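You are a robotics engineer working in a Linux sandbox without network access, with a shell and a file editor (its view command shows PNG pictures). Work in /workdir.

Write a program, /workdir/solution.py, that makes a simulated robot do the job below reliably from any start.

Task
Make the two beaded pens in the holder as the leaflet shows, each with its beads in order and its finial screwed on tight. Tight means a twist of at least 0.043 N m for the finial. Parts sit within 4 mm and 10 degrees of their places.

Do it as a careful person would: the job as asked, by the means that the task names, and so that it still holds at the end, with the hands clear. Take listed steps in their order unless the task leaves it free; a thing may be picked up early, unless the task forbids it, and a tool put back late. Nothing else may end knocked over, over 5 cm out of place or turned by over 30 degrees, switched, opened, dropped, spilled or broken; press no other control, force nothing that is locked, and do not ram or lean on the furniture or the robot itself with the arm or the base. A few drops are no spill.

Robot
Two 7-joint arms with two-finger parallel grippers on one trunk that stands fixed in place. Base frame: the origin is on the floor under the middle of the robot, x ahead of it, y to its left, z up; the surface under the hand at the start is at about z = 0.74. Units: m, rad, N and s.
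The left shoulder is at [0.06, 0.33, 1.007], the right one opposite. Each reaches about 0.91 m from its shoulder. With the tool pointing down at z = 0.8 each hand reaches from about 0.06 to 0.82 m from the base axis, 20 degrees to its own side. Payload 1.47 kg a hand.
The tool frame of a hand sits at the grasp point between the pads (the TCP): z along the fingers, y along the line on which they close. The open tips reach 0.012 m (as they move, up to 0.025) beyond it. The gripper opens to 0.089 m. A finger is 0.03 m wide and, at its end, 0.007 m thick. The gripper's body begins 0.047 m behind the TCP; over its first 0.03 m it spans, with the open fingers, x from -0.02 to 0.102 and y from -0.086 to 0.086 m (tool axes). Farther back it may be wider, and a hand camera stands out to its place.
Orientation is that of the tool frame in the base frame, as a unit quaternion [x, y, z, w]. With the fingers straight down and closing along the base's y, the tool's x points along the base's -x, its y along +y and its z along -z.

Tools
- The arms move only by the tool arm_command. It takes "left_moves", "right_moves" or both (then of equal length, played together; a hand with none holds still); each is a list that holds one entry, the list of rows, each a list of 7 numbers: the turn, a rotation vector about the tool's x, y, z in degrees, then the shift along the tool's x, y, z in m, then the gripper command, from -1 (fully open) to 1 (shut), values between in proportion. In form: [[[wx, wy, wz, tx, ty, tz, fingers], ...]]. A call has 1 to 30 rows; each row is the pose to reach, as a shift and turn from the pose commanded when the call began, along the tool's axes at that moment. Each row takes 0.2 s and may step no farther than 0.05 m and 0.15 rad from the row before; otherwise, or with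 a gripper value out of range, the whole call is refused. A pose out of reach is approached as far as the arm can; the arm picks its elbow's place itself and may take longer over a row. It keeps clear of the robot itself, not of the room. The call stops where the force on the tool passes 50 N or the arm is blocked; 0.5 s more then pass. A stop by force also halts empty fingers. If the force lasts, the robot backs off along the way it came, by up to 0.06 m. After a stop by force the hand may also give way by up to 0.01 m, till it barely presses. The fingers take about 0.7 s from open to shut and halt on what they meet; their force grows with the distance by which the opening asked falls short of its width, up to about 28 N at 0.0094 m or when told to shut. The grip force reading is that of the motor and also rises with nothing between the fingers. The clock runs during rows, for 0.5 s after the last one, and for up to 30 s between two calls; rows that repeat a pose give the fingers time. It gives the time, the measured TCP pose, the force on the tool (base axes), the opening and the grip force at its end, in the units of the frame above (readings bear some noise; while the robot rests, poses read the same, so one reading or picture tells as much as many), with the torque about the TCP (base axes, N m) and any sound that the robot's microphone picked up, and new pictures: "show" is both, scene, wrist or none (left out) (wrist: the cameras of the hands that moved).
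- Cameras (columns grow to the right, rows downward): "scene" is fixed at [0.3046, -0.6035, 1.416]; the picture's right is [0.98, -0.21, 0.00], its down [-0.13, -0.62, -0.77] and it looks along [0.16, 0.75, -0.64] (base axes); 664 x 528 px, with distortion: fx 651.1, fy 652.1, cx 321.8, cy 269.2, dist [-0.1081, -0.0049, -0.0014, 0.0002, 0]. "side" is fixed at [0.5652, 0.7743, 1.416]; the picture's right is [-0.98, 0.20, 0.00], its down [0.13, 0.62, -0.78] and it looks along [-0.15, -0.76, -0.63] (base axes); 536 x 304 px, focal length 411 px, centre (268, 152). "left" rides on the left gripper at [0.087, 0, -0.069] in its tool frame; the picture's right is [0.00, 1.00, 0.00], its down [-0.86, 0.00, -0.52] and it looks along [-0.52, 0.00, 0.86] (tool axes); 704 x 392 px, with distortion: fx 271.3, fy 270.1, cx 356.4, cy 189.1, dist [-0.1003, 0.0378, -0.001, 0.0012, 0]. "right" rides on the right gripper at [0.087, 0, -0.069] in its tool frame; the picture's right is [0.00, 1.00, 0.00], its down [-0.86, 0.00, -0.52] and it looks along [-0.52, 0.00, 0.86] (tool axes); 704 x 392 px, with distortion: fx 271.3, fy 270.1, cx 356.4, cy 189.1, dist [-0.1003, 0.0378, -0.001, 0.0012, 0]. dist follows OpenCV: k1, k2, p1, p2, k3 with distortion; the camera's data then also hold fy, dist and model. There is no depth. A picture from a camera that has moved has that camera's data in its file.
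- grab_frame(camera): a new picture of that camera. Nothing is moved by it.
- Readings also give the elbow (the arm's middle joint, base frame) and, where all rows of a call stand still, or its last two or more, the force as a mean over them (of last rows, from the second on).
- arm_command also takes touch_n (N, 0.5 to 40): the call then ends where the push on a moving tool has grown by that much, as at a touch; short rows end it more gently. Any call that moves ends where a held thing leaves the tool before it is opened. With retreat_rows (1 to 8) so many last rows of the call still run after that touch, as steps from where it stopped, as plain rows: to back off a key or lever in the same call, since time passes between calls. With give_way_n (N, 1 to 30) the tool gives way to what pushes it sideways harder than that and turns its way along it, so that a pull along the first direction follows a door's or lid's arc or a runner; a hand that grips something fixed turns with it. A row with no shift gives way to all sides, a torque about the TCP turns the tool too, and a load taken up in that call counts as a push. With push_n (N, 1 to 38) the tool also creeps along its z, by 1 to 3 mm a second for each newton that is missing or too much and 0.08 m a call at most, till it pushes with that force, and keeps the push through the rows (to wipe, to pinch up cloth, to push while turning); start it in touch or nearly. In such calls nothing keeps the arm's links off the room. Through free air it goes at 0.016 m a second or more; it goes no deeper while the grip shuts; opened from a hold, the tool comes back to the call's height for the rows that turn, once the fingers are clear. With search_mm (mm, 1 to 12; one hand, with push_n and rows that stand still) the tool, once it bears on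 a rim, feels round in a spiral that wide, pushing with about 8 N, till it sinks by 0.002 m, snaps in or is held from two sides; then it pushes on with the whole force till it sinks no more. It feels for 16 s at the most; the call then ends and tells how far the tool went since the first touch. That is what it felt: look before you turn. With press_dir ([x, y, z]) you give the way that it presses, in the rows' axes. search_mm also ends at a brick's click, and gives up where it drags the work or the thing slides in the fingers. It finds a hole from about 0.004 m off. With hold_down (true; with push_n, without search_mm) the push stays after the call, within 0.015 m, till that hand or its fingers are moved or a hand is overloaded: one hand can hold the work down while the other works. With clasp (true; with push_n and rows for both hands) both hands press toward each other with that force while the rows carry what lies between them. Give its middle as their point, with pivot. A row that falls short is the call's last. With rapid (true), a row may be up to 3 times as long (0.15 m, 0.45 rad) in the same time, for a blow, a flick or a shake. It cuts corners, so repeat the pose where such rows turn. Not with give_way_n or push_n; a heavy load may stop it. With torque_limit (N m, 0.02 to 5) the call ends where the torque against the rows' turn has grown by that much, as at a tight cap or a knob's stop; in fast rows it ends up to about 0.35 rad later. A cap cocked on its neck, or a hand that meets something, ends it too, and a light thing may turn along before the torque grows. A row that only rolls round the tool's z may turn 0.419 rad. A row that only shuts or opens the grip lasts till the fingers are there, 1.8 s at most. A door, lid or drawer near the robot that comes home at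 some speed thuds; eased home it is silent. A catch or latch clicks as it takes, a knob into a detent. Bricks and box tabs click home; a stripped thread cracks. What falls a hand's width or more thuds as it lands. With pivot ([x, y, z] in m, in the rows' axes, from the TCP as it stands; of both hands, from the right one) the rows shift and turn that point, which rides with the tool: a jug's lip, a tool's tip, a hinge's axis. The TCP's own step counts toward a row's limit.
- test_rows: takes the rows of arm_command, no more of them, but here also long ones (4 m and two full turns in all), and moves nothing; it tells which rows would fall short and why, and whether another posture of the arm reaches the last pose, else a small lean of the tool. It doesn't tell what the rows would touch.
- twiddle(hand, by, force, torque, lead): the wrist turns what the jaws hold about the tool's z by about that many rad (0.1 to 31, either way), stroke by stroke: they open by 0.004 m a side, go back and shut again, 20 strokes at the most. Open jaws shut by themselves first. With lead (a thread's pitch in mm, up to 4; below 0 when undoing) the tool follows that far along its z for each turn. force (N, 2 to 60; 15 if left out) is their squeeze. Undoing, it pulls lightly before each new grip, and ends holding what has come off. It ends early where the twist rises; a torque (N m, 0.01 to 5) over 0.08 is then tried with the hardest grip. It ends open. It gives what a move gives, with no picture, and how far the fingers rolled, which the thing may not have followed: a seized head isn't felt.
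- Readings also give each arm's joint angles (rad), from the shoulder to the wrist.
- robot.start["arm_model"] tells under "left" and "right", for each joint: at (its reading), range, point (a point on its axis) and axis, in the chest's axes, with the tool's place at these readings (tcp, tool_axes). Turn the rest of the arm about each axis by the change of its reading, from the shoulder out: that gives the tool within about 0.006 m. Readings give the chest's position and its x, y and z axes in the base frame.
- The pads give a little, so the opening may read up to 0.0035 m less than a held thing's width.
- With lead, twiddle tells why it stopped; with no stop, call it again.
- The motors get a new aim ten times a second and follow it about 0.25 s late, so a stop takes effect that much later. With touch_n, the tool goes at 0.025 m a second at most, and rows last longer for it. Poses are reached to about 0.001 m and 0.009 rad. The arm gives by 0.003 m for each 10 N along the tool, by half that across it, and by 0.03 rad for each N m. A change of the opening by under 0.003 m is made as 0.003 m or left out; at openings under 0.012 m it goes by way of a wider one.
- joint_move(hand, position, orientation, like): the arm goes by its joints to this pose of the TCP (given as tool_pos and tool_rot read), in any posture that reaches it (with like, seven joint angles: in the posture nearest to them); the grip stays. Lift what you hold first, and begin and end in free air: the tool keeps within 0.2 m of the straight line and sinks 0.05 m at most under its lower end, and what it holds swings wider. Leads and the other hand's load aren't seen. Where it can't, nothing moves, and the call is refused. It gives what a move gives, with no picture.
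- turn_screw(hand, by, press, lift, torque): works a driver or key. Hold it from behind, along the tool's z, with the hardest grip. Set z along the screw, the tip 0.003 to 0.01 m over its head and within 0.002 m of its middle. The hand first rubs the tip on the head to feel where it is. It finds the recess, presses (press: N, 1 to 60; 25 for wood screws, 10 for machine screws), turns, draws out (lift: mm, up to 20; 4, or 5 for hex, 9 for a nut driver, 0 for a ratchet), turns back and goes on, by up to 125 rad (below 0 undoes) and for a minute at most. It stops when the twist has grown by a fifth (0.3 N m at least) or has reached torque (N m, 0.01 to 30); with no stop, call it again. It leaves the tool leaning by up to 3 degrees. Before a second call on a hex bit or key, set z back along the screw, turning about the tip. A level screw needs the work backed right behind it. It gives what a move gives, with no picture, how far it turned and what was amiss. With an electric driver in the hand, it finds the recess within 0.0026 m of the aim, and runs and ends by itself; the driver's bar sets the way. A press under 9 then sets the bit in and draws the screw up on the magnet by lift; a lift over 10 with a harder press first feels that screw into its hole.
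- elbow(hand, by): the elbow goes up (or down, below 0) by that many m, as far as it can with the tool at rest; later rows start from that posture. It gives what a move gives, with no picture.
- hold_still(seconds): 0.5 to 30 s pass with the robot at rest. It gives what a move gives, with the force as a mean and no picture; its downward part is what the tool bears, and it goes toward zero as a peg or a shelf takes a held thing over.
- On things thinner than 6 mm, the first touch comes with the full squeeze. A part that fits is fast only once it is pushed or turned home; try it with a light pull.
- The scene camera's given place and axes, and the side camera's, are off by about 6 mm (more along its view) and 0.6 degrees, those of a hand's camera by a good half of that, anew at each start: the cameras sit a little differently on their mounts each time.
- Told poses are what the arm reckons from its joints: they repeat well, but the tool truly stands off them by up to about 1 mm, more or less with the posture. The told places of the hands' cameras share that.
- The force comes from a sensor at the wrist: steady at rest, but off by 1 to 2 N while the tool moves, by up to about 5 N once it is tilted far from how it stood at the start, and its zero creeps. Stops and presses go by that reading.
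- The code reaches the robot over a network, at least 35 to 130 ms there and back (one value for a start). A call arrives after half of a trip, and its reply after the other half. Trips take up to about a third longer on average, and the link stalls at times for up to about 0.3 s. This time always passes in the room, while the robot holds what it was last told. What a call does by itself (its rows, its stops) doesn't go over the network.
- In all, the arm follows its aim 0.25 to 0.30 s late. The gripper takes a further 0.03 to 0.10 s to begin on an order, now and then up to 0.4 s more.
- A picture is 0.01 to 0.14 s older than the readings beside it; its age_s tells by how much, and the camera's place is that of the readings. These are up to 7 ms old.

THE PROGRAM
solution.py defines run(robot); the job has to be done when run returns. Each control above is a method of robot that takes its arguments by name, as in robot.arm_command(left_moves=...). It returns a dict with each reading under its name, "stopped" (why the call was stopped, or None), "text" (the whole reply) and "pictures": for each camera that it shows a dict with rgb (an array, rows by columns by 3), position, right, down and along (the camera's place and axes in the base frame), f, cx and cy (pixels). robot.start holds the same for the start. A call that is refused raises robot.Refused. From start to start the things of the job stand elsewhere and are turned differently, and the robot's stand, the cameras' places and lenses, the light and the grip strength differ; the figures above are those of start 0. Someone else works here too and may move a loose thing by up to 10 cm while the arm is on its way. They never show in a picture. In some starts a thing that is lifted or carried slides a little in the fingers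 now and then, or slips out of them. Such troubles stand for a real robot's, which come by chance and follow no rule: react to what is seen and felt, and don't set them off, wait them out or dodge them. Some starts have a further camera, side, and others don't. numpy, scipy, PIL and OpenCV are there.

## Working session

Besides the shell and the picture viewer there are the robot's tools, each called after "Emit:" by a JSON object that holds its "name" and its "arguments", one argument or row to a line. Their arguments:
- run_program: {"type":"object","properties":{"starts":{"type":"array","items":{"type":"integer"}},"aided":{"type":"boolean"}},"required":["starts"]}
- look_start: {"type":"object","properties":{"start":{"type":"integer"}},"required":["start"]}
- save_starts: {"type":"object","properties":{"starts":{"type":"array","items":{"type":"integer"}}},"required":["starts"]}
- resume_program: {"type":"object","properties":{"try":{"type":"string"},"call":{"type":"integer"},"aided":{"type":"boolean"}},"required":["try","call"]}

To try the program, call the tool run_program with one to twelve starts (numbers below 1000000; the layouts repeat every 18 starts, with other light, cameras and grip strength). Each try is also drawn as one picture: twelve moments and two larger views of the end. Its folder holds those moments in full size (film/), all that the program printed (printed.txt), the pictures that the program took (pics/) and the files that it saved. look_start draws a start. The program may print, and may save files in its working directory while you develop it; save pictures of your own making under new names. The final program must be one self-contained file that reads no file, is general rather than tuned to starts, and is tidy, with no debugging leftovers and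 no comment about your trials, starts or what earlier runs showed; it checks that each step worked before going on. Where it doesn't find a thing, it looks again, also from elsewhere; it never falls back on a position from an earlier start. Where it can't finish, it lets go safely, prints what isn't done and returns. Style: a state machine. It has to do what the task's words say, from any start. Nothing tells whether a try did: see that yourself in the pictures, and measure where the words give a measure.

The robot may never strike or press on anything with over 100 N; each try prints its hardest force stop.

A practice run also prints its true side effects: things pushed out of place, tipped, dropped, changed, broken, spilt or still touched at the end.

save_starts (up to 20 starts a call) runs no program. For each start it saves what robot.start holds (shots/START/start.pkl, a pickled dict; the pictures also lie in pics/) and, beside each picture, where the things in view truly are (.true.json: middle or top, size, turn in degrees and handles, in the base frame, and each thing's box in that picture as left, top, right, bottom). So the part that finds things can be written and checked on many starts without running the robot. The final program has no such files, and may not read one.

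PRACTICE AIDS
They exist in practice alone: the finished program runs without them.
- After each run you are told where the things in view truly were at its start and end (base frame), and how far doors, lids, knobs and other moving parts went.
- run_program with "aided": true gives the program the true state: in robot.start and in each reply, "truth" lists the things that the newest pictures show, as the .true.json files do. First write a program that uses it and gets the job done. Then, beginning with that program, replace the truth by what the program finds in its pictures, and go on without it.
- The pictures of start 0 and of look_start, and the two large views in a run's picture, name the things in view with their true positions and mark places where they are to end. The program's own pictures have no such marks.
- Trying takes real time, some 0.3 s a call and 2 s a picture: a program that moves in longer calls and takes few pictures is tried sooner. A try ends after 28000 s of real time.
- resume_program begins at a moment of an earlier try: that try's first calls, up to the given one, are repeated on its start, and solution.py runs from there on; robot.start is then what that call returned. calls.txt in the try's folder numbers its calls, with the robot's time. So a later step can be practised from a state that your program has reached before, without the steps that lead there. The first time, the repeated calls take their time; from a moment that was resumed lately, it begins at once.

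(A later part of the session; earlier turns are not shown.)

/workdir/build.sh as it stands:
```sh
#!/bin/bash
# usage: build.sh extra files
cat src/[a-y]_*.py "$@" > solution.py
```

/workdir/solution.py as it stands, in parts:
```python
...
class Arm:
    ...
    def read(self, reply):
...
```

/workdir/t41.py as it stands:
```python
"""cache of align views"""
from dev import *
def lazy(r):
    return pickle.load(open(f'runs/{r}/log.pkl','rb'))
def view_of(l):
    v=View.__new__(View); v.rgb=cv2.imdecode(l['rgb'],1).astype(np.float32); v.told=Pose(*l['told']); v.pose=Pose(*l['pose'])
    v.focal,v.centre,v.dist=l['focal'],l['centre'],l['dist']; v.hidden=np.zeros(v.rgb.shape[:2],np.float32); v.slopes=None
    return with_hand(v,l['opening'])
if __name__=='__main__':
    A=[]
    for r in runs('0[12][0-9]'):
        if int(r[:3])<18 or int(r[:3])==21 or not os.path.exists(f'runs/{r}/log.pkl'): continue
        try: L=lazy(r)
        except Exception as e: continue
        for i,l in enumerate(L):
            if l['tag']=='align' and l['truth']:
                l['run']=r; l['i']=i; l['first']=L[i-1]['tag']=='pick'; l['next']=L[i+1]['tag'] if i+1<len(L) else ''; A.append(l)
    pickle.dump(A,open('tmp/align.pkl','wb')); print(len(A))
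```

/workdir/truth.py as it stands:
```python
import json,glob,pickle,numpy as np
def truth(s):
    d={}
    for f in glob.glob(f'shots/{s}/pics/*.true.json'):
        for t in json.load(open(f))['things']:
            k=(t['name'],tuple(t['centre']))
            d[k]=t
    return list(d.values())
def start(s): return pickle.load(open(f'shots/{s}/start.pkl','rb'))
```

```bash
cd /workdir; cat src/h_job.py
```

```text
# ---------------------------------------------------------------- the job

FINIAL_PITCH = 0.0008
FIRST_TURN = 1.2                       # made before the fingers first let go of a finial
RUN_DOWN_TORQUE, FINAL_TORQUE = 0.08, 0.1
LEAST_ROLL, MOST_ROLL = 24, 75         # a finial meets its stop after about six turns
MOST_SIDE_FORCE = 1.9                  # on a bead that has the rod in its hole
MOST_TRIES, MOST_SETBACKS = 16, 14     # for one part
SURVEY_TARGETS = {"left": [(0.40, 0.27), (0.64, 0.27), (0.64, 0.05), (0.40, 0.05)],
                  "right": [(0.40, -0.36), (0.66, -0.36), (0.64, -0.14), (0.40, -0.14)]}
# Views of the holder that fix a camera's mount: roll of the wrist, distance, pitch, and the holder's place in the picture.
CALIBRATION_VIEWS = [(-125, 0.17, 0, (0, -0.05)), (-60, 0.26, 0, (0.35, -0.15)), (10, 0.17, 10, (-0.2, -0.05)),
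                     (70, 0.24, 15, (-0.3, -0.2)), (130, 0.19, -10, (0.2, -0.1))]
# Offsets at which a part is tried in turn, away from the hand's camera and across.
FEELING = 0.002 * np.array([(0, 0), (1, 0), (-1, 0), (0, 0), (0, 1), (0, -1), (2, 0), (-2, 0), (1, 1), (-1, -1), (1, -1), (-1, 1)])


class State(Enum):
    FIND_HOLDER = auto()
    CALIBRATE = auto()
    CHOOSE = auto()
    SEARCH = auto()
    LOCATE = auto()
    INSPECT = auto()
    PICK = auto()
    SET_ASIDE = auto()
    ALIGN = auto()
    INSERT = auto()
    THREAD = auto()
    START_FINIAL = auto()
    TIGHTEN = auto()
    VERIFY = auto()
    RECOVER = auto()
    FINISH = auto()
    DONE = auto()


class Job:
    """A state machine; each state is the method of its name and gives the next state."""

    def __init__(self, robot):
        self.robot = robot
        self.arms = [Arm(robot, "left"), Arm(robot, "right")]
        self.bench = Bench()
        self.planner = Planner(self.bench, self.arms)
        self.eyes = Eyes(self.bench)
        self.surveyed = False
        self.setbacks = 0
        self.arm = self.arms[1]  # the arm at work; the other one is parked
        self.part = None         # the part being dealt with
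        self.doubted = None      # where a part last seemed to have moved as the hand came over it
        self.grasp = None        # how it was taken
        self.held = None         # its pose in the tool's frame
        self.aside = None        # where it is to be put down instead of being mounted
        self.target = None       # the stance that has it at the mouth of its hole, or at its rod's top
        self.misses = 0          # how often it has failed to enter there
        self.way_out = None      # the stance to go back to while the hand is close to things
        self.rolled = 0.0        # how far a finial has been screwed on
        self.tight = False

    def run(self):
        state = State.FIND_HOLDER
        while state is not State.DONE:
            try:
                state = getattr(self, state.name.lower())()
            except Exception as trouble:
                print(f"{self.part or 'survey'}, {state.name.lower().replace('_', ' ')}: {trouble}")
                self.setbacks += 1
                if state is State.FINISH:
                    state = State.DONE
                else:
                    state = State.RECOVER if self.setbacks <= MOST_SETBACKS + 3 else State.FINISH
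        undone = [str(part) for part in self.bench.loose()]
        print("Not done: " + ", ".join(undone) if undone else "Both pens are made.")

    # -- shared moves

    def park(self):
        arm = self.arm
        arm.travel(Stance(np.array([0.32, -0.48 * arm.side, 1.03]), -100 * DEG * arm.side), self.bench.obstacles(), LOOKING_OPENING)

    def use(self, arm):
        if arm is not self.arm:
            self.park()
        self.arm = arm

    def look_at(self, target, distance, **options):
        """A hand camera's view of a point, or None where no hand can get one."""
        for arm, stance in self.planner.viewpoints(target, distance, self.arm, **options):
            self.use(arm)
            arm.travel(stance, self.bench.obstacles(), LOOKING_OPENING)
            return arm.look()
        return None

    def holds_part(self):
        widths = self.part.shape.width, self.grasp.pinch.width
        return min(widths) - 0.003 < self.arm.opening < max(widths) + 0.003

    def check_grip(self):
        if not self.holds_part():
            raise Trouble(f"the fingers stand at {self.arm.opening / MM:.1f} mm")

    def let_go(self, slack=0.012):
        self.arm.set_opening(self.part.shape.width + slack)
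        self.arm.load, self.held = np.zeros((0, 4)), None

    def back_out(self):
        way_out, self.way_out = self.way_out, None
        if way_out is not None:
            self.arm.move(way_out)

    def lose(self, below):
        """The part has fallen to the table, probably near a point."""
        part = self.part
        part.pose, part.certainty, part.upset = part.resting(Pose(below)), 0.0, True

    def missed(self, complaint):
        self.back_out()
        self.misses += 1
        if self.misses == len(FEELING):
            raise Trouble(complaint)
        return State.ALIGN

    def twist(self, angle, torque):
        """Screws the finial on; True where it has met that torque."""
        arm = self.arm
        arm.read(self.robot.twiddle(hand=arm.name, by=angle, force=20, torque=torque, lead=FINIAL_PITCH / MM))
        arm.aim, arm.asked_opening = arm.pose, arm.opening
        arm.load, self.held = np.zeros((0, 4)), None
        self.rolled += arm.reply["fingers rolled"]
        if arm.opening < FINIAL.width + 0.002:
            raise Trouble("the fingers no longer find it")
        return "twist" in (arm.stopped or "")

    # -- states

    def find_holder(self):
        start = self.robot.start
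        views = [View(start["pictures"]["scene"])]
        views += [with_hand(View(start["pictures"][arm.name]), start[arm.name + "_grip_width"]) for arm in self.arms]
        holder, agreement = find_holder(views)
        for y in (-0.3, -0.15, 0.0):
            if agreement > 0.3 and not self.setbacks:
                break
            self.use(self.arms[1])
            self.arm.travel(Stance(np.array([0.42, y, 1.03]), 0.0, -15 * DEG), Obstacles(), LOOKING_OPENING)
            views.append(self.arm.look())
            holder, agreement = find_holder(views)
        self.bench.set_fixtures(holder, find_leaflet(views, holder))
        return State.CALIBRATE

    def calibrate(self):
        """Each hand looks over its side of the table, and at the holder from several sides."""
        bench, views = self.bench, []
        for arm in self.arms:
            self.use(arm)
            wide = [self.look_at(np.array([x, y, TABLE + 0.07]), 0.21, arms=[arm]) for x, y in SURVEY_TARGETS[arm.name]]
            offset = bench.holder.p - arm.kinematics.shoulder
            facing = math.atan2(offset[1], offset[0]) + math.pi
            close = []
            for roll, distance, pitch, aside in CALIBRATION_VIEWS:
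                stance = viewing(bench.holder.apply(HOLDER_HEIGHT * UP), facing - arm.side * roll * DEG, pitch * DEG, distance, aside)
                stance = arm.drawn_in(stance, TABLE)
                if arm.way_down(stance, bench.obstacles(), Bulk(LOOKING_OPENING)):
                    arm.travel(stance, bench.obstacles(), LOOKING_OPENING)
                    close.append(arm.look())
            if len(close) < 3:
                raise Trouble("the holder cannot be looked at closely")
            arm.holder, arm.mount, share = fit_holder(close, find_holder(close)[0])
            if share < 0.7:
                raise Trouble("the holder is not seen well enough")
            for view in filter(None, wide + close):
                view.set_mount(arm.mount)
                views.append(with_hand(view, LOOKING_OPENING))
            bench.set_fixtures(arm.holder, bench.leaflet)
        bench.set_fixtures(bench.holder, find_leaflet(views, bench.holder))
        self.eyes.survey(views)
        self.surveyed, self.setbacks = True, 0
        return State.CHOOSE

    def choose(self):
        """Doubtful parts are looked at first, and those that the standing pens would hem in are moved; then the leaflet's order holds."""
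        loose = self.bench.loose()
        if not loose:
            return State.FINISH
        early = []
        if loose[0].shape is BARREL:
            early = chain((part for part in loose if part.certainty < TURNED_UP and part.tries < 2),
                          (part for part in loose if part.tries < 4 and self.planner.hemmed_in(part)))
        self.part = next(iter(early), loose[0])
        self.part.tries += 1
        self.target, self.misses, self.rolled, self.tight = None, 0, 0.0, False
        if self.part.tries > MOST_TRIES or self.setbacks > MOST_SETBACKS:
            return State.FINISH
        return State.LOCATE if self.part.certainty > 0 else State.SEARCH

    def search(self):
        """Looks over the table, beginning where the part was last."""
        part = self.part
        last = np.append((part.pose or self.bench.holder).p[:2], TABLE + 0.07)
        places = level_grid([0.62, 0.02], 0.28, 0.49, 0.14, last[2]).reshape(-1, 3)
        for place in [last, *sorted(places, key=lambda place: np.linalg.norm(place - last))]:
            view = self.look_at(place, 0.18)
            if view and part in self.eyes.scan(view, place, 0.15):
                return State.LOCATE
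        self.eyes.mirages.clear()
        part.tries += MOST_TRIES // 3
        part.upset = True
        raise Trouble("it is nowhere to be seen")

    def locate(self):
        part = self.part
        before, middle = part.pose, part.pose.apply(part.shape.middle)
        view = self.look_at(middle, 0.2, turned_by=(0, 1.2, -1.2)[self.setbacks % 3])
        if view is None:
            raise Trouble("no hand can get a view of it")
        if part not in self.eyes.scan(view, middle, 0.12):
            if not part.confirmed:
                self.eyes.mirages.append(before.p)
            part.certainty, part.confirmed = 0.0, False
            return State.CHOOSE
        part.confirmed = np.linalg.norm(part.pose.p - before.p) < 0.025
        part.certainty = max(part.certainty, TURNED_UP)
        if not part.confirmed:
            return State.CHOOSE
        return State.INSPECT if part.upset and part.shape is not BARREL else State.PICK

    def inspect(self):
        """A part that has fallen is looked at from all round, to tell which way up it lies."""
        part = self.part
        views = [self.arm.look()]
        views += [self.look_at(part.pose.p, 0.15, pitches=(-18, -5, 10), turned_by=roll) for roll in (-2, -1, 0, 1, 2)]
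        sighting = examine([self.eyes.mask(view) for view in views if view], part, part.pose)
        if sighting is None or sighting.score < STILL_THERE:
            self.eyes.mirages.append(part.pose.p)
            part.certainty, part.confirmed = 0.0, False
            return State.CHOOSE
        part.pose, part.upset = sighting.pose, False
        return State.PICK

    def pick(self):
        part, bench = self.part, self.bench
        if part is not bench.loose()[0] and not self.planner.hemmed_in(part):
            return State.CHOOSE
        grasp, self.aside = self.planner.way_to_take(part, part is bench.loose()[0], self.arm)
        self.use(grasp.arm)
        arm, pose = grasp.arm, part.pose
        arm.travel(grasp.above, bench.obstacles(), grasp.opening)
        self.eyes.scan(arm.look(), pose.apply(part.shape.middle), 0.07, tolerance=0.0045 if part.shape is BARREL else 0.003)
        changed = part.certainty == 0 or part.pose is not pose
        part.certainty = max(part.certainty, STILL_THERE)
        if changed and (self.doubted is None or np.linalg.norm(self.doubted - pose.p) > 0.004):
            self.doubted = pose.p
            return State.CHOOSE
        part.pose = pose
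        self.planner.fumbled.append(grasp.stance)
        if grasp.gap(bench.obstacles(without=[part])) < 0.0005:
            return State.CHOOSE
        self.grasp, self.way_out, part.upset = grasp, grasp.above, True
        if not (arm.move(grasp.stance.toward(grasp.above, 0.35), touch_n=5) and arm.move(grasp.stance, stride=0.002, touch_n=4)):
            if arm.pose.p[2] > grasp.stance.p[2] + 0.002:
                raise Trouble("the fingers met something")
            arm.move(arm.stance.shifted(0.001 * UP))
        held = gripped(arm.pose.inverse() @ pose)
        arm.set_opening(0)
        self.check_grip()
        self.held, arm.load, part.upset = held, part.balls(held), part.is_tipped(pose)
        self.back_out()
        self.check_grip()
        return State.SET_ASIDE if self.aside else State.ALIGN

    def set_aside(self):
        arm, part, there = self.arm, self.part, self.aside
        self.target = None
        arm.travel(there.above, self.bench.obstacles(without=[part]))
        self.check_grip()
        self.way_out = there.above
        arm.move(there.stance.toward(there.above, 0.3))
        arm.move(there.stance, stride=0.002, touch_n=3)
        part.pose = part.resting(there.stance.pose @ self.held)
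        self.let_go()
        self.back_out()
        return State.CHOOSE

    def align(self):
        arm, part = self.arm, self.part
        stance = self.planner.delivery(part, arm, self.held)
        if stance is None:
            raise Trouble("it cannot be brought to its place")
        self.target = stance.shifted(-HOVER * UP)
        arm.travel(stance, self.bench.obstacles(without=[part]))
        self.check_grip()
        view = arm.look()
        held = self.eyes.in_hand(view, part, self.held)
        mouth = self.planner.mouth(part, arm)
        if part.shape is not BARREL:
            mouth = self.eyes.rod_top(view, part, mouth, arm.holder)
        aim = mouth + about_z(stance.yaw) @ [*FEELING[self.misses], 0]
        self.target = Stance.placing(held.apply(entering_end(part)), aim, stance.yaw, stance.pitch)
        self.way_out = self.target.shifted(HOVER * UP)
        return {BARREL.name: State.INSERT, FINIAL.name: State.START_FINIAL}.get(part.shape.name, State.THREAD)

    def insert(self):
        arm, target = self.arm, self.target
        arm.move(target.shifted(0.008 * UP))
        arm.move(target.shifted(-PEN_ENTRY * UP), stride=0.002, touch_n=6)
        if arm.pose.p[2] > target.p[2] - PEN_CAUGHT:
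            return self.missed("it does not go into the hole")
        self.let_go(0.018)
        self.way_out = arm.stance.shifted(-0.06 * arm.aim.r[:, 2])
        self.back_out()
        return State.VERIFY

    def thread(self):
        arm, target = self.arm, self.target
        arm.move(target.shifted(0.005 * UP))
        in_free_air = arm.force
        if not arm.move(target.shifted(-0.009 * UP), stride=0.001, touch_n=2.5):
            return self.missed("it does not go onto the rod")
        arm.move(target.shifted(-self.planner.depth(self.part) * UP), stride=0.004, touch_n=4)
        if abs((arm.force - in_free_air) @ heading(target.yaw)) > MOST_SIDE_FORCE:
            return self.missed("it slides down beside the rod")
        self.let_go()
        self.back_out()
        return State.VERIFY

    def start_finial(self):
        """The finial is set on the rod, turned a little and lifted: where its thread has taken, the pen comes along."""
        arm = self.arm
        arm.move(self.target.shifted(0.003 * UP))
        if arm.move(self.target.shifted(-0.007 * UP), stride=0.001, touch_n=2):
            return self.missed("it does not meet the rod")
        low = arm.stance
        started = Stance.placing(self.held.p, low.pose.apply(self.held.p), low.yaw - FIRST_TURN)
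        arm.move(started)
        before = arm.look()
        arm.move(started.shifted(0.014 * UP), stride=0.004)
        if not self.eyes.pen_follows(before, arm.look(), self.part, arm.holder):
            return self.missed("it does not take on the rod")
        arm.move(started.shifted(0.003 * UP), stride=0.004, touch_n=3)
        arm.move(started, stride=0.001, touch_n=3)
        self.target, self.rolled = low, FIRST_TURN
        return State.TIGHTEN

    def tighten(self):
        arm = self.arm
        if self.held is None:
            arm.travel(self.target.shifted(HOVER * UP), self.bench.obstacles(without=[self.part]), FINIAL.width + 0.01)
        self.way_out = self.target.shifted(HOVER * UP)
        while not self.tight:
            if self.rolled > MOST_ROLL:
                self.rolled = LEAST_ROLL
                raise Trouble("it does not get tight")
            if self.held is None:
                arm.move(self.target.shifted(-min(self.rolled / (2 * math.pi), 6) * FINIAL_PITCH * UP))
            if self.twist(14, RUN_DOWN_TORQUE) and self.twist(2, FINAL_TORQUE):
                if self.rolled < LEAST_ROLL:
                    raise Trouble("it jams on the thread")
                self.tight = True
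        self.way_out = arm.stance.shifted(0.025 * UP)
        self.back_out()
        return State.VERIFY

    def verify(self):
        arm, part = self.arm, self.part
        seat, released = self.bench.seat(part, arm.holder).p, arm.pose.p
        part.pose, part.certainty = self.bench.seat(part), 0.0
        if not self.eyes.is_mounted(arm.look(), part, arm.holder):
            view = self.look_at(seat, 0.16, arms=[arm], pitches=(0, -10), turned_by=1.0)
            if view is None or not self.eyes.is_mounted(view, part, arm.holder):
                self.lose(released)
                self.target = None
                raise Trouble("it is not in its place")
        if part.shape is FINIAL and not self.tight:
            return State.TIGHTEN
        part.mounted, self.setbacks = True, 0
        self.planner.fumbled.clear()
        return State.CHOOSE

    def recover(self):
        """Gets clear of things; a part still held is put back where it was taken."""
        arm = self.arm
        if not self.surveyed:
            return State.FIND_HOLDER
        if self.held is not None:
            arm.set_opening(0)
            if self.holds_part():
                self.back_out()
                self.aside, self.part.upset = self.grasp, True
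                return State.SET_ASIDE
            self.lose(arm.pose.apply(self.held.p))
        if self.way_out is not None:
            self.let_go()
        arm.load, self.held = np.zeros((0, 4)), None
        self.back_out()
        over_its_place = self.target is not None and np.linalg.norm((arm.pose.p - self.target.p)[:2]) < 0.02
        return State.VERIFY if over_its_place else State.CHOOSE

    def finish(self):
        """Whatever is still held is lowered until it touches, and let go."""
        arm = self.arm
        if self.held is not None:
            above = arm.stance
            arm.move(above.shifted((self.grasp.stance.p[2] - above.p[2]) * UP), stride=0.005, touch_n=3)
            self.let_go()
            self.way_out = above
        self.back_out()
        self.park()
        return State.DONE


def run(robot):
    Job(robot).run()
```

```bash
cd /workdir; cat t55.py; echo ------; cat t56.py; echo ------; cat x_common.py; echo -----; cat x7.py; echo ----; cat ed.py; echo ----; cat t53.py
```

```text
"""planning on shuffled layouts"""
from dev import *
from multiprocessing import Pool
import signal
B=[true_bench(n) for n in range(18)]
POOL=[p.pose.p-b.holder.p for b in B for p in b.parts[2:]]
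def layout(seed):
    rng=np.random.default_rng(seed); n=rng.integers(18); b=true_bench(n); o=B[rng.integers(18)]
    if b.holder.p[0]>0.6 and rng.random()<0.3: pass
    for p in b.parts: p.pose=None; p.certainty=0.6
    for i,p in enumerate(b.parts):
        for _ in range(500):
            if p.shape is BARREL:
                o=B[rng.integers(18)]; q=o.parts[i].pose; c=q.p-o.holder.p+b.holder.p+rng.uniform(-.03,.03,3)
                pose=BARREL.tipped(c,math.pi/2,bearing(q.r[:,2])+rng.uniform(-.3,.3))
            else:
                c=b.holder.p+POOL[rng.integers(len(POOL))]+rng.uniform(-.025,.025,3); pose=p.shape.on_table(c,about_z(rng.uniform(0,6.3)))
                if c[0]>0.79 or c[0]<0.3 or abs(c[1])>0.45: continue
            ob=b.obstacles(); balls=p.balls(pose)
            if Obstacles(b.fixtures[:3]).gap_to_balls(balls)>0.001 and Obstacles(b.fixtures[3:]).gap_to_balls(balls)>0.01 and Obstacles([],[ob.balls]).gap_to_balls(balls)>0.015: p.pose=pose; break
    return n,b
def alarm(*a): raise TimeoutError('slow')
def test(seed):
    n,b=layout(seed); R=Fake(n); arms=[Arm(R,'left'),Arm(R,'right')]
    for a in arms: a.holder=b.holder
    P=Planner(b,arms); arm=arms[1]; asides=0; t=time.time(); signal.signal(signal.SIGALRM,alarm); signal.alarm(150)
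    try:
        while b.loose():
            loose=b.loose(); part=next((p for p in loose if loose[0].shape is BARREL and p.tries<4 and P.hemmed_in(p)),loose[0]); part.tries+=1
            if part.tries>6: raise Trouble('loop')
            try: g,there=P.way_to_take(part,part is loose[0],arm)
            except Trouble:
                if part is loose[0]: raise
                continue
            arm=g.arm
            if there: part.pose=part.resting(there.stance.pose@g.stance.pose.inverse()@part.pose); asides+=1
            else: part.mounted=True
    except (Trouble,TimeoutError) as e:
        near=min((np.linalg.norm(p.pose.p-part.pose.p),str(p)) for p in b.loose() if p is not part) if len(b.loose())>1 else (0,'')
        return f'{seed} L{n} {part} {e} at {mm(part.pose.p)[:2]} holder {mm(part.pose.p-b.holder.p)[:2]} leaflet {mm(b.leaflet.inverse().apply(part.pose.p))[:2]} near {near[0]*1e3:.0f}'
    finally: signal.alarm(0)
    return None
if __name__=='__main__':
    with Pool(2) as pool:
        k=0
        for r in pool.imap_unordered(test,range(int(sys.argv[1]),int(sys.argv[2]))):
            k+=1
            if r: print(r,flush=True)
    print(k,'done')
------
from t55 import *
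with Pool(2) as pool: print(*pool.map(test,[int(a) for a in sys.argv[1:]],1),sep='\n')
------


import pickle
LOG=[]
def keep(view,tag,**k):
    LOG.append(dict(tag=tag,rgb=view.rgb.astype(np.uint8),told=(view.told.p,view.told.r),pose=(view.pose.p,view.pose.r),focal=view.focal,centre=view.centre,dist=view.dist,hidden=view.hidden>0,**k))
    return view
def dump(): pickle.dump(LOG,open('log.pkl','wb'))
class Spy:
    """wraps the robot, keeps the truth"""
    def __init__(s,r):
        s._r=r; s.start=r.start; s.Refused=r.Refused; s.truth={}; s.clock=0; s.calls=0; s.note(r.start)
    def note(s,rep):
        s.clock=rep.get('clock',s.clock)
        if rep.get('truth'):
            s.latest=rep['truth']
            for t in rep['truth']:
                if t['name']!='finial': s.truth[t['name']]=t
    def __getattr__(s,n):
        def f(**k):
            if n=='joint_move': print('   [joint_move]',np.round(k['like'],2))
            rep=getattr(s._r,n)(**k); s.calls+=1; s.note(rep); s.last=rep
            if rep.get('stopped') and 'as was asked' not in rep['stopped'] and 'asked for' not in rep['stopped']: print('   [%s stopped: %s]'%(n,rep['stopped'][:150]))
            return rep
        return f
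def mm(v): return np.round(np.asarray(v)*1000,1)
def true_pose(t):
    c=np.array(t['centre'],float); n=t['name']
    if 'pen' in n:
        if t['tilt']<20: return Pose(c+UP*0.0045,about_z(t['yaw']*DEG))
        d=(t['yaw']+180)*DEG; p=c+heading(d)*0.0045
        return BARREL.tipped(p,math.pi/2,d)
    yaw=t['yaw']+(45 if 'cube' in n else 90 if 'hexagon' in n else 0)
    H={'cube':14,'round':14,'disc':8,'hexagon':15}.get(n.split()[1] if ' ' in n else '',15)*MM
    if abs(c[2]-TABLE-H/2)<0.001: c[2]=TABLE+H/2
    return Pose(c,about_z(yaw*DEG))
def true_name(p):
    return 'finial' if p.shape is FINIAL else f'{p.colour} pen barrel' if p.shape is BARREL else f'{p.colour} {p.shape.name} bead'
def set_truth(bench,T):
    fins=sorted([t for t in T if t['name']=='finial'],key=lambda t:t['centre'][1])
    for p in bench.parts:
        p.pose=true_pose(fins.pop(0) if p.shape is FINIAL else [t for t in T if t['name']==true_name(p)][0])
-----


# ---- dev wrapper
_look=Arm.look
def look(s):
    v=_look(s)
    keep(v,STATE[0],arm=s.name,part=JOB.part and JOB.bench.parts.index(JOB.part),truth=getattr(ROBOT,'latest',None),opening=s.opening,tool=(s.pose.p,s.pose.r),clock=ROBOT.clock,
         held=JOB.held and (JOB.held.p.copy(),JOB.held.r),holder=s.holder and (s.holder.p,s.holder.r),mounted=[p.mounted for p in JOB.bench.parts],
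         poses=[p.pose and (p.pose.p,p.pose.r) for p in JOB.bench.parts],cert=[p.certainty for p in JOB.bench.parts],mount=s.mount,leaflet=(JOB.bench.leaflet.p,JOB.bench.leaflet.r) if JOB.bench.holder else None)
    LOG[-1]['rgb']=cv2.imencode('.png',LOG[-1]['rgb'])[1]; LOG[-1]['hidden']=np.packbits(LOG[-1]['hidden'])
    return v
Arm.look=look
STATE=['']
def _wrap(name):
    f=getattr(Job,name)
    def g(s):
        STATE[0]=name; print('#',name,s.part,s.arm.name,round(ROBOT.clock),'pic',len(LOG),'call',ROBOT.calls); return f(s)
    setattr(Job,name,g)
for _s in State:
    if _s is not State.DONE: _wrap(_s.name.lower())
_update=Eyes.update
def update(s,views,top,**k):
    old={p:(p.pose,p.certainty) for p in s.bench.parts}; seen=_update(s,views,top,**k)
    for p,(q,c) in old.items():
        if q is None:
            if p.certainty<0.35: print('weak',p,round(p.certainty,2))
        elif np.linalg.norm(p.pose.p-q.p)>0.004: print('moved',p,mm(p.pose.p-q.p).round()[:2],round(p.certainty,2),STATE[0])
        elif c>0 and p.certainty==0: print('gone',p,STATE[0])
    return seen
Eyes.update=update
_inhand=Eyes.in_hand
def in_hand(s,v,p,h):
    n=_inhand(s,v,p,h)
    if np.linalg.norm(n.p-h.p)>0.002: print('slid',p,mm(n.p-h.p))
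    return n
Eyes.in_hand=in_hand
_missed=Job.missed
def missed(s,c):
    print('miss',s.misses,s.part,c[7:]); return _missed(s,c)
Job.missed=missed
_twist=Job.twist
def twist(s,a,t):
    r=_twist(s,a,t); print('#  twist',round(s.rolled,1),r,s.arm.stopped,mm(s.arm.opening),s.arm.reply[s.arm.name+'_wrist_torque']); return r
Job.twist=twist
def short(l):
    for a,b in ((' (right pen)','R'),(' (left pen)','L'),('chrome ',''),('moved','mv'),('   ',''),('  ',' ')): l=l.replace(a,b)
    return l
def run(robot):
    global ROBOT,JOB
    ROBOT=Spy(robot)
    JOB=Job(ROBOT)
    import io,contextlib,traceback
    o=io.StringIO()
    try:
        with contextlib.redirect_stdout(o):
            try: (main if 'main' in globals() else Job.run)(JOB)
            except Exception: print(traceback.format_exc()[-700:])
    finally:
        dump(); open('out.txt','w').write(o.getvalue())
        print('|'.join(short(l)[:100] for l in o.getvalue().split('\n') if l and not l.startswith(('#','   [joint')))[:2500])
_move=Arm.move
def move(s,*a,**k):
    r=_move(s,*a,**k)
    if STATE[0] in('thread','start_finial','insert') and JOB.target is not None: print('#  move',mm(s.pose.p-JOB.target.p),np.round(s.force@about_z(JOB.target.yaw),1),np.round(s.reply[s.name+'_wrist_torque']@about_z(JOB.target.yaw),2),r,round(JOB.planner.depth(JOB.part)*1e3,1))
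    return r
Arm.move=move
----
def sub(f,a,b):
    f='src/'+f; s=open(f).read(); assert s.count(a)==1,(f,a,s.count(a)); open(f,'w').write(s.replace(a,b))
def between(f,a,b,new):
    """replace from marker a up to (not including) marker b"""
    f='src/'+f; s=open(f).read(); assert s.count(a)==1,(f,a,s.count(a)); i=s.index(a); j=s.index(b,i+1) if b else len(s); open(f,'w').write(s[:i]+new+s[j:])
----
from t41 import *
NOM=float(sys.argv[2]) if len(sys.argv)>2 else 45
names={'left':['pink pen barrel','orange hexagon bead','yellow cube bead'],'right':['teal pen barrel','green cube bead','purple hexagon bead']}
def err(t):
    n=t['name']; return int(round(wrap(t['yaw']-(0 if 'pen' in n else 30 if 'hex' in n else NOM),60 if 'hex' in n else 90)))
for r in runs(sys.argv[1]):
    L=lazy(r); P=leaflet_steps(); out=r[4:]
    for side in names:
        rows=[]
        for l in L:
            if l['part'] is None or P[l['part']].side!=side or l['tag'] not in('verify','start_finial','align'): continue
            if l['tag']=='align' and l['part']<12: continue
            T={t['name']:t for t in l['truth'] if t['centre'][2]>0.8 and t['centre'][2]<0.9}
            rows.append((l['tag'][0],[err(T[n]) if n in T else None for n in names[side]]))
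        out+=' |'+side[0].upper()
        for k in range(3):
            s=[(t,v[k]) for t,v in rows if v[k] is not None]; seq=[s[0]]+[b for a,b in zip(s,s[1:]) if abs(b[1]-a[1])>=2] if s else []
            out+=' '+'>'.join('%s%d'%(t if i else '',v) for i,(t,v) in enumerate(seq))+'=%d'%s[-1][1] if s else ' -'
    print(out)
```

```bash
cd /workdir; ./build.sh x_common.py x7.py; python -c "import ast;ast.parse(open('solution.py').read())"; cat dev.py
```

```text
import glob,pickle,sys,time,os,json
for _f in sorted(glob.glob('/workdir/src/[a-y]_*.py')): exec(compile(open(_f).read(),_f,'exec'))
from truth import *
def start_views(st):
    return [with_hand(View(p),st[c+'_grip_width']) if c in('left','right') else View(p) for c,p in st['pictures'].items()]
def sheet(ims,cols,name='tmp/a.png'):
    h=max(i.shape[0] for i in ims); w=max(i.shape[1] for i in ims)
    ims=[np.pad(np.clip(i,0,255).astype(np.uint8),((0,h-i.shape[0]),(0,w-i.shape[1]),(0,0))) for i in ims]
    ims+=[ims[0]*0]*(-len(ims)%cols)
    cv2.imwrite(name,np.vstack([np.hstack(ims[i:i+cols]) for i in range(0,len(ims),cols)])[:,:,::-1])
def load(run):
    f=glob.glob(f'runs/{run}*/log.pkl') if isinstance(run,str) else glob.glob(f'runs/{run:03d}_*/log.pkl')
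    L=pickle.load(open(f[0],'rb'))
    for l in L:
        if l['rgb'].ndim<3: l['rgb']=cv2.imdecode(l['rgb'],1); l['hidden']=np.unpackbits(l['hidden'])[:392*704].reshape(392,704)
        v=View.__new__(View); v.rgb=l['rgb'].astype(np.float32); v.told=Pose(*l['told']); v.pose=Pose(*l['pose'])
        v.focal,v.centre,v.dist,v.hidden=l['focal'],l['centre'],l['dist'],l['hidden'].astype(np.float32)
        v.tool=v.told@CAMERA.inverse(); v.slopes=None; l['view']=v
    return L
def crop(v,px,w=60,h=None,k=4):
    h=h or w; x,y=int(px[0]),int(px[1]); im=v.rgb if hasattr(v,'rgb') else v
    im=np.pad(im,((400,400),(400,400),(0,0)))[400+y-h//2:400+y+h//2,400+x-w//2:400+x+w//2]
    return cv2.resize(im,None,fx=k,fy=k,interpolation=cv2.INTER_CUBIC)
class Fake:
    class Refused(Exception): pass
    def __init__(s,n): s.start=start(n)
exec(open('/workdir/x_common.py').read())
def true_bench(n):
    H=pickle.load(open('tmp/holders.pkl','rb'))[n]; LF=pickle.load(open('tmp/leaflets.pkl','rb'))[n]
    b=Bench(); b.set_fixtures(upright_pose(round(H[0]/0.025)*0.025,round(H[1]/0.05)*0.05,TABLE,0),upright_pose(LF[0],LF[1],TABLE,LF[2]))
    set_truth(b,truth(n)); return b
def restore(l,bench=None):
    """bench with the logged fixtures and the true poses at that picture"""
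    b=Bench(); h=Pose(*l['holder']) if l.get('holder') else bench.holder
    b.set_fixtures(h,Pose(*l['leaflet']))
    for p,m,q in zip(b.parts,l['mounted'],l['poses']):
        p.mounted=m; p.pose=q and Pose(*q)
    return b
def runs(pat='01[78]'):
    return [f[5:] for f in sorted(glob.glob('runs/%s_*'%pat))]
def survey_of(L):
    """the calibrated survey views, the bench after them, and the true poses"""
    S=[l for l in L if l['tag']=='calibrate']; first=L[len(S)]; b=restore(first)
    M={}
    for l in L[len(S):]: M.setdefault(l['arm'],l['mount'])
    for l in S: l['view'].set_mount(M[l['arm']])
    return [l['view'] for l in S],b
def tpose(l,part,near):
    c=[t for t in l['truth'] if t['name']==true_name(part)]
    c.sort(key=lambda t:np.linalg.norm(np.array(t['centre'])-near))
    return true_pose(c[0]) if c else None
def overlay(v,centre,sets,w=50,k=5,h=None):
    """crop round a 3d point with convex outlines of point sets"""
    h=h or w; px=v.project(centre); im=np.clip(crop(v,px,w,h,k),0,255).astype(np.uint8).copy()
    o=np.array([int(px[0])-w//2,int(px[1])-h//2])
    for pts,col in sets:
        q=v.project(pts); q=q[silhouette(v,pts)] if len(pts)>2 else q
        cv2.polylines(im,[np.round(((q-o+0.5)*k-0.5)*8).astype(np.int32)],True,col,1,cv2.LINE_AA,3)
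    return im
```

Emit:
{"name": "run_program", "arguments": {
  "starts": [101,102,103,104,105,106],
  "aided": true
}}

```text
start 101: the program ran to its end; ended at 865 s after 358 calls; force stops 0; side effects: none; picture: runs/031_start101/film.png
truly, at the start (base frame, m): pink pen barrel middle [0.578, 0.047, 0.745], turned -58.0 degrees; red round bead middle [0.444, 0.086, 0.747], turned -144.0 degrees; white disc bead middle [0.709, -0.405, 0.744], turned 176.0 degrees; orange hexagon bead middle [0.604, 0.207, 0.747], turned 158.0 degrees; pink disc bead middle [0.549, -0.058, 0.744], turned 138.0 degrees; yellow cube bead middle [0.749, -0.204, 0.747], turned -14.0 degrees; teal pen barrel middle [0.638, -0.314, 0.745], turned 121.0 degrees; green cube bead middle [0.715, 0.048, 0.747], turned 76.0 degrees; black disc bead middle [0.56, -0.166, 0.744], turned 68.0 degrees; blue round bead middle [0.658, 0.017, 0.747], turned -35.0 degrees; teal disc bead middle [0.782, -0.342, 0.744], turned -113.0 degrees; purple hexagon bead middle [0.495, -0.145, 0.747], turned 80.0 degrees; finial middle [0.571, -0.112, 0.748], turned 90.0 degrees; finial middle [0.539, -0.212, 0.748], turned 158.0 degrees
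truly, at the end (base frame, m): pink pen barrel middle [0.625, -0.11, 0.82], turned 86.0 degrees; white disc bead middle [0.625, -0.109, 0.846], turned 171.0 degrees; orange hexagon bead middle [0.625, -0.109, 0.857], turned 86.0 degrees; pink disc bead middle [0.625, -0.109, 0.869], turned 122.0 degrees; yellow cube bead middle [0.625, -0.109, 0.88], turned -2.0 degrees; teal pen barrel middle [0.625, -0.19, 0.82], turned 88.0 degrees; green cube bead middle [0.624, -0.189, 0.835], turned 88.0 degrees; black disc bead middle [0.624, -0.189, 0.846], turned 52.0 degrees; blue round bead middle [0.624, -0.189, 0.857], turned -65.0 degrees; teal disc bead middle [0.625, -0.189, 0.868], turned -117.0 degrees; purple hexagon bead middle [0.625, -0.189, 0.879], turned 27.0 degrees; finial middle [0.624, -0.189, 0.895], turned 59.0 degrees; finial middle [0.625, -0.11, 0.895], turned -176.0 degrees
Both pens are made.

start 102: the program ran to its end; ended at 871 s after 328 calls; force stops 0; side effects: none; picture: runs/031_start102/film.png
truly, at the start (base frame, m): pink pen barrel middle [0.376, 0.143, 0.745], turned -76.0 degrees; red round bead middle [0.644, 0.058, 0.747], turned -105.0 degrees; white disc bead middle [0.649, -0.069, 0.744], turned 31.0 degrees; orange hexagon bead middle [0.488, 0.259, 0.747], turned 143.0 degrees; pink disc bead middle [0.586, -0.053, 0.744], turned 18.0 degrees; yellow cube bead middle [0.643, -0.226, 0.747], turned -134.0 degrees; teal pen barrel middle [0.468, -0.189, 0.745], turned 93.0 degrees; green cube bead middle [0.589, -0.014, 0.747], turned 88.0 degrees; black disc bead middle [0.36, -0.198, 0.744], turned 49.0 degrees; blue round bead middle [0.594, -0.104, 0.747], turned -85.0 degrees; teal disc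 bead middle [0.659, 0.012, 0.744], turned -79.0 degrees; purple hexagon bead middle [0.602, 0.237, 0.747], turned -110.0 degrees; finial middle [0.373, 0.32, 0.748], turned -126.0 degrees; finial middle [0.35, -0.081, 0.748], turned 110.0 degrees; leaflet middle [0.847, 0.001, 0.873], turned -85.0 degrees
truly, at the end (base frame, m): pink pen barrel middle [0.525, 0.04, 0.82], turned -2.0 degrees; red round bead middle [0.525, 0.04, 0.835], turned -78.0 degrees; white disc bead middle [0.525, 0.04, 0.846], turned -2.0 degrees; orange hexagon bead middle [0.524, 0.04, 0.857], turned 148.0 degrees; pink disc bead middle [0.524, 0.04, 0.869], turned 1.0 degrees; yellow cube bead middle [0.524, 0.041, 0.88], turned -92.0 degrees; teal pen barrel middle [0.525, -0.04, 0.82], turned -2.0 degrees; green cube bead middle [0.526, -0.039, 0.835], turned 177.0 degrees; black disc bead middle [0.525, -0.039, 0.846], turned 105.0 degrees; blue round bead middle [0.525, -0.039, 0.857], turned -101.0 degrees; teal disc bead middle [0.525, -0.039, 0.868], turned -54.0 degrees; purple hexagon bead middle [0.525, -0.039, 0.879], turned -92.0 degrees; finial middle [0.524, 0.041, 0.895], turned -127.0 degrees; finial middle [0.525, -0.039, 0.895], turned 64.0 degrees
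Both pens are made.

start 103: the program ran to its end; ended at 892 s after 357 calls; force stops 0; side effects: none; picture: runs/031_start103/film.png
truly, at the start (base frame, m): pink pen barrel middle [0.632, 0.058, 0.745], turned -121.0 degrees; red round bead middle [0.695, -0.063, 0.747], turned 156.0 degrees; white disc bead middle [0.681, -0.332, 0.744], turned -24.0 degrees; orange hexagon bead middle [0.522, 0.004, 0.747], turned -44.0 degrees; pink disc bead middle [0.783, -0.351, 0.744], turned 47.0 degrees; yellow cube bead middle [0.465, -0.282, 0.747], turned 100.0 degrees; teal pen barrel middle [0.536, -0.329, 0.745], turned 102.0 degrees; green cube bead middle [0.682, 0.19, 0.747], turned -59.0 degrees; black disc bead middle [0.709, -0.22, 0.744], turned -134.0 degrees; blue round bead middle [0.619, 0.152, 0.747], turned 68.0 degrees; teal disc bead middle [0.713, -0.433, 0.744], turned 54.0 degrees; purple hexagon bead middle [0.424, -0.157, 0.747], turned 95.0 degrees; finial middle [0.587, -0.289, 0.748], turned -127.0 degrees; finial middle [0.626, -0.076, 0.748], turned -22.0 degrees
truly, at the end (base frame, m): pink pen barrel middle [0.575, -0.11, 0.82], turned -91.0 degrees; white disc bead middle [0.574, -0.11, 0.846], turned -21.0 degrees; orange hexagon bead middle [0.574, -0.111, 0.857], turned -92.0 degrees; pink disc bead middle [0.574, -0.11, 0.869], turned 55.0 degrees; yellow cube bead middle [0.574, -0.111, 0.88], turned 179.0 degrees; teal pen barrel middle [0.575, -0.19, 0.82], turned 86.0 degrees; green cube bead middle [0.575, -0.189, 0.835], turned -94.0 degrees; black disc bead middle [0.575, -0.189, 0.846], turned -155.0 degrees; blue round bead middle [0.575, -0.19, 0.857], turned 17.0 degrees; teal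 disc bead middle [0.575, -0.19, 0.868], turned 65.0 degrees; purple hexagon bead middle [0.575, -0.19, 0.879], turned 86.0 degrees; finial middle [0.575, -0.111, 0.895], turned -172.0 degrees; finial middle [0.575, -0.19, 0.895], turned -67.0 degrees
mv finialR [-7. 50.] 0.64 pick|Both pens are made.

start 104: the program ran to its end; ended at 833 s after 324 calls; force stops 0; side effects: none; picture: runs/031_start104/film.png
truly, at the start (base frame, m): pink pen barrel middle [0.471, 0.254, 0.745], turned -91.0 degrees; red round bead middle [0.637, 0.265, 0.747], turned -83.0 degrees; white disc bead middle [0.453, 0.099, 0.744], turned -177.0 degrees; orange hexagon bead middle [0.585, -0.029, 0.747], turned 138.0 degrees; pink disc bead middle [0.337, 0.048, 0.744], turned 128.0 degrees; yellow cube bead middle [0.628, -0.029, 0.747], turned 37.0 degrees; teal pen barrel middle [0.489, -0.096, 0.745], turned 121.0 degrees; green cube bead middle [0.568, 0.231, 0.747], turned -133.0 degrees; black disc bead middle [0.622, 0.026, 0.744], turned -149.0 degrees; blue round bead middle [0.646, -0.155, 0.747], turned 78.0 degrees; teal disc bead middle [0.599, -0.147, 0.744], turned -24.0 degrees; purple hexagon bead middle [0.574, 0.314, 0.747], turned 19.0 degrees; finial middle [0.582, 0.052, 0.748], turned -151.0 degrees; finial middle [0.532, 0.173, 0.748], turned -147.0 degrees; leaflet middle [0.811, 0.062, 0.873], turned -84.0 degrees
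truly, at the end (base frame, m): pink pen barrel middle [0.525, 0.09, 0.82], turned -4.0 degrees; red round bead middle [0.525, 0.09, 0.835], turned -133.0 degrees; white disc bead middle [0.526, 0.09, 0.846], turned 151.0 degrees; orange hexagon bead middle [0.526, 0.09, 0.857], turned 26.0 degrees; pink disc bead middle [0.525, 0.09, 0.869], turned 63.0 degrees; yellow cube bead middle [0.525, 0.09, 0.88], turned -2.0 degrees; teal pen barrel middle [0.525, 0.01, 0.82], turned -4.0 degrees; green cube bead middle [0.525, 0.009, 0.835], turned 176.0 degrees; black disc bead middle [0.524, 0.01, 0.846], turned -126.0 degrees; blue round bead middle [0.525, 0.009, 0.857], turned 46.0 degrees; teal disc bead middle [0.525, 0.009, 0.868], turned -44.0 degrees; purple hexagon bead middle [0.525, 0.009, 0.879], turned 26.0 degrees; finial middle [0.525, 0.01, 0.895], turned 24.0 degrees; finial middle [0.525, 0.09, 0.895], turned -90.0 degrees
miss 0 finialL not take on the rod|miss 1 finialL not take on the rod|Both pens are made.

start 105: the program ran to its end; ended at 839 s after 337 calls; force stops 0; side effects: none; picture: runs/031_start105/film.png
truly, at the start (base frame, m): pink pen barrel middle [0.571, 0.22, 0.745], turned -65.0 degrees; red round bead middle [0.317, 0.1, 0.747], turned -179.0 degrees; white disc bead middle [0.432, 0.046, 0.744], turned -93.0 degrees; orange hexagon bead middle [0.672, 0.055, 0.747], turned 177.0 degrees; pink disc bead middle [0.674, -0.204, 0.744], turned -92.0 degrees; yellow cube bead middle [0.337, -0.267, 0.747], turned -108.0 degrees; teal pen barrel middle [0.355, -0.133, 0.745], turned 102.0 degrees; green cube bead middle [0.691, 0.198, 0.747], turned -146.0 degrees; black disc bead middle [0.619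, -0.247, 0.744], turned 153.0 degrees; blue round bead middle [0.651, 0.257, 0.747], turned 82.0 degrees; teal disc bead middle [0.591, -0.02, 0.744], turned 129.0 degrees; purple hexagon bead middle [0.31, 0.136, 0.747], turned 25.0 degrees; finial middle [0.569, 0.104, 0.748], turned -64.0 degrees; finial middle [0.438, -0.081, 0.748], turned 119.0 degrees
truly, at the end (base frame, m): pink pen barrel middle [0.525, 0.04, 0.82], turned -4.0 degrees; red round bead middle [0.526, 0.04, 0.835], turned -107.0 degrees; white disc bead middle [0.525, 0.04, 0.846], turned -141.0 degrees; orange hexagon bead middle [0.525, 0.04, 0.857], turned -94.0 degrees; pink disc bead middle [0.524, 0.04, 0.869], turned -113.0 degrees; yellow cube bead middle [0.525, 0.039, 0.88], turned -93.0 degrees; teal pen barrel middle [0.525, -0.04, 0.82], turned -3.0 degrees; green cube bead middle [0.524, -0.04, 0.835], turned 178.0 degrees; black disc bead middle [0.524, -0.04, 0.846], turned 136.0 degrees; blue round bead middle [0.524, -0.04, 0.857], turned 65.0 degrees; teal disc bead middle [0.524, -0.04, 0.868], turned 161.0 degrees; purple hexagon bead middle [0.525, -0.04, 0.879], turned -29.0 degrees; finial middle [0.525, -0.04, 0.895], turned 22.0 degrees; finial middle [0.525, 0.04, 0.895], turned 145.0 degrees
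miss 0 blue roundR not go onto the rod|Both pens are made.

start 106: the program ran to its end; ended at 841 s after 340 calls; force stops 0; side effects: none; picture: runs/031_start106/film.png
truly, at the start (base frame, m): pink pen barrel middle [0.472, 0.104, 0.745], turned -73.0 degrees; red round bead middle [0.474, 0.002, 0.747], turned 102.0 degrees; white disc bead middle [0.401, -0.159, 0.744], turned -51.0 degrees; orange hexagon bead middle [0.588, 0.04, 0.747], turned 69.0 degrees; pink disc bead middle [0.525, -0.282, 0.744], turned 99.0 degrees; yellow cube bead middle [0.414, -0.242, 0.747], turned 140.0 degrees; teal pen barrel middle [0.531, -0.387, 0.745], turned 85.0 degrees; green cube bead middle [0.593, -0.075, 0.747], turned 5.0 degrees; black disc bead middle [0.459, -0.188, 0.744], turned 67.0 degrees; blue round bead middle [0.652, -0.147, 0.747], turned -12.0 degrees; teal disc bead middle [0.682, -0.073, 0.744], turned -39.0 degrees; purple hexagon bead middle [0.685, 0.186, 0.747], turned -112.0 degrees; finial middle [0.383, -0.027, 0.748], turned 118.0 degrees; finial middle [0.602, -0.356, 0.748], turned -144.0 degrees
truly, at the end (base frame, m): pink pen barrel middle [0.525, -0.11, 0.82], turned -2.0 degrees; orange hexagon bead middle [0.526, -0.11, 0.857], turned 25.0 degrees; teal pen barrel middle [0.525, -0.19, 0.82], turned -2.0 degrees; green cube bead middle [0.525, -0.189, 0.835], turned -2.0 degrees; teal disc bead middle [0.526, -0.189, 0.868], turned 157.0 degrees; purple hexagon bead middle [0.526, -0.189, 0.879], turned -154.0 degrees; finial middle [0.525, -0.189, 0.895], turned 71.0 degrees
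weak finialL 0.33|slid teal discR [1.4 0. 2. ]|Both pens are made.
```

View /workdir/runs/031_start104/film.png

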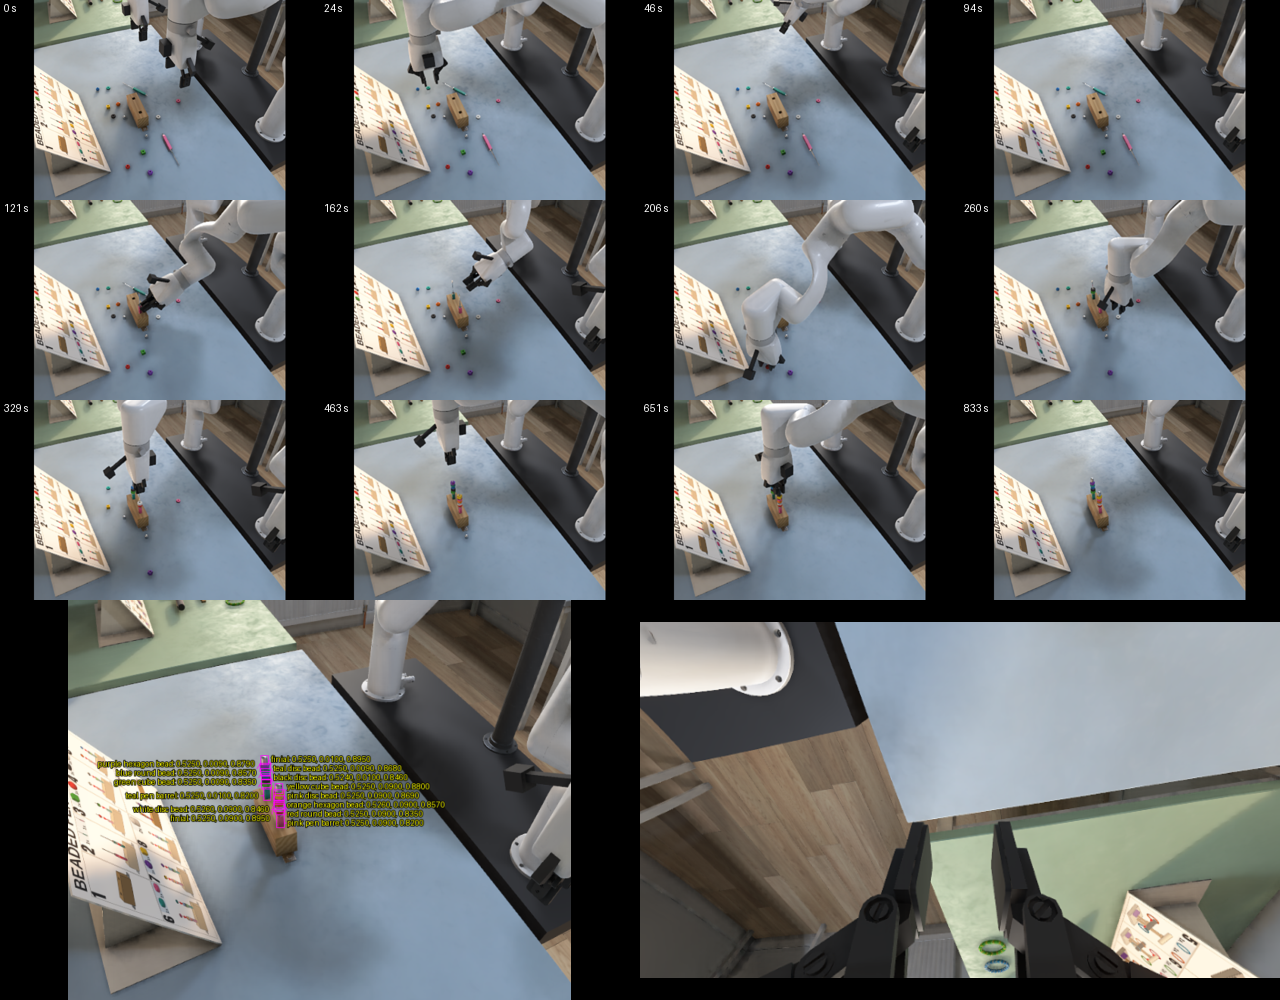

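```bash
cd /workdir; timeout 300 python t53.py '031' 0; ls runs/031_start104 runs/031_start104/film
```

```text
start101 |L 0>v-4=-4 0>v-4=-4 0=-2 |R 0=-2 0=-2 0>v-3=-3
start102 |L -3>v-2=-2 0>v-2=-2 0>v-2=-2 |R 0>v-2=-2 0>v-3=-3 1>s-1>v-2=-2
start103 |L 0=-1 0>s-2=-2 0=-1 |R 0>s-3=-4 1>s-2>v-4=-4 0>s-3>v-4=-4
start104 |L 0>s-4=-4 0>s-4=-4 0>s-2=-2 |R -1>v-4=-4 0>s-1>v-4=-4 0>s-2>v-4=-4
start105 |L 0>v-4=-4 0>v-4=-4 -1>v-3=-3 |R 0>v-3=-3 0>v-2=-2 0>s3>v1=1
start106 |L 0>v-2=-2 -1>s-3>v-5=-5 -1>s-3=-3 |R -1=-2 0>v-2=-2 -1>s-3=-4
runs/031_start104:
calls.txt
film
film.png
log.pkl
out.txt
pics
printed.txt
solution.py

runs/031_start104/film:
00_0s.png
01_24s.png
02_46s.png
03_94s.png
04_121s.png
05_162s.png
06_206s.png
07_260s.png
08_329s.png
09_463s.png
10_651s.png
11_833s.png
```

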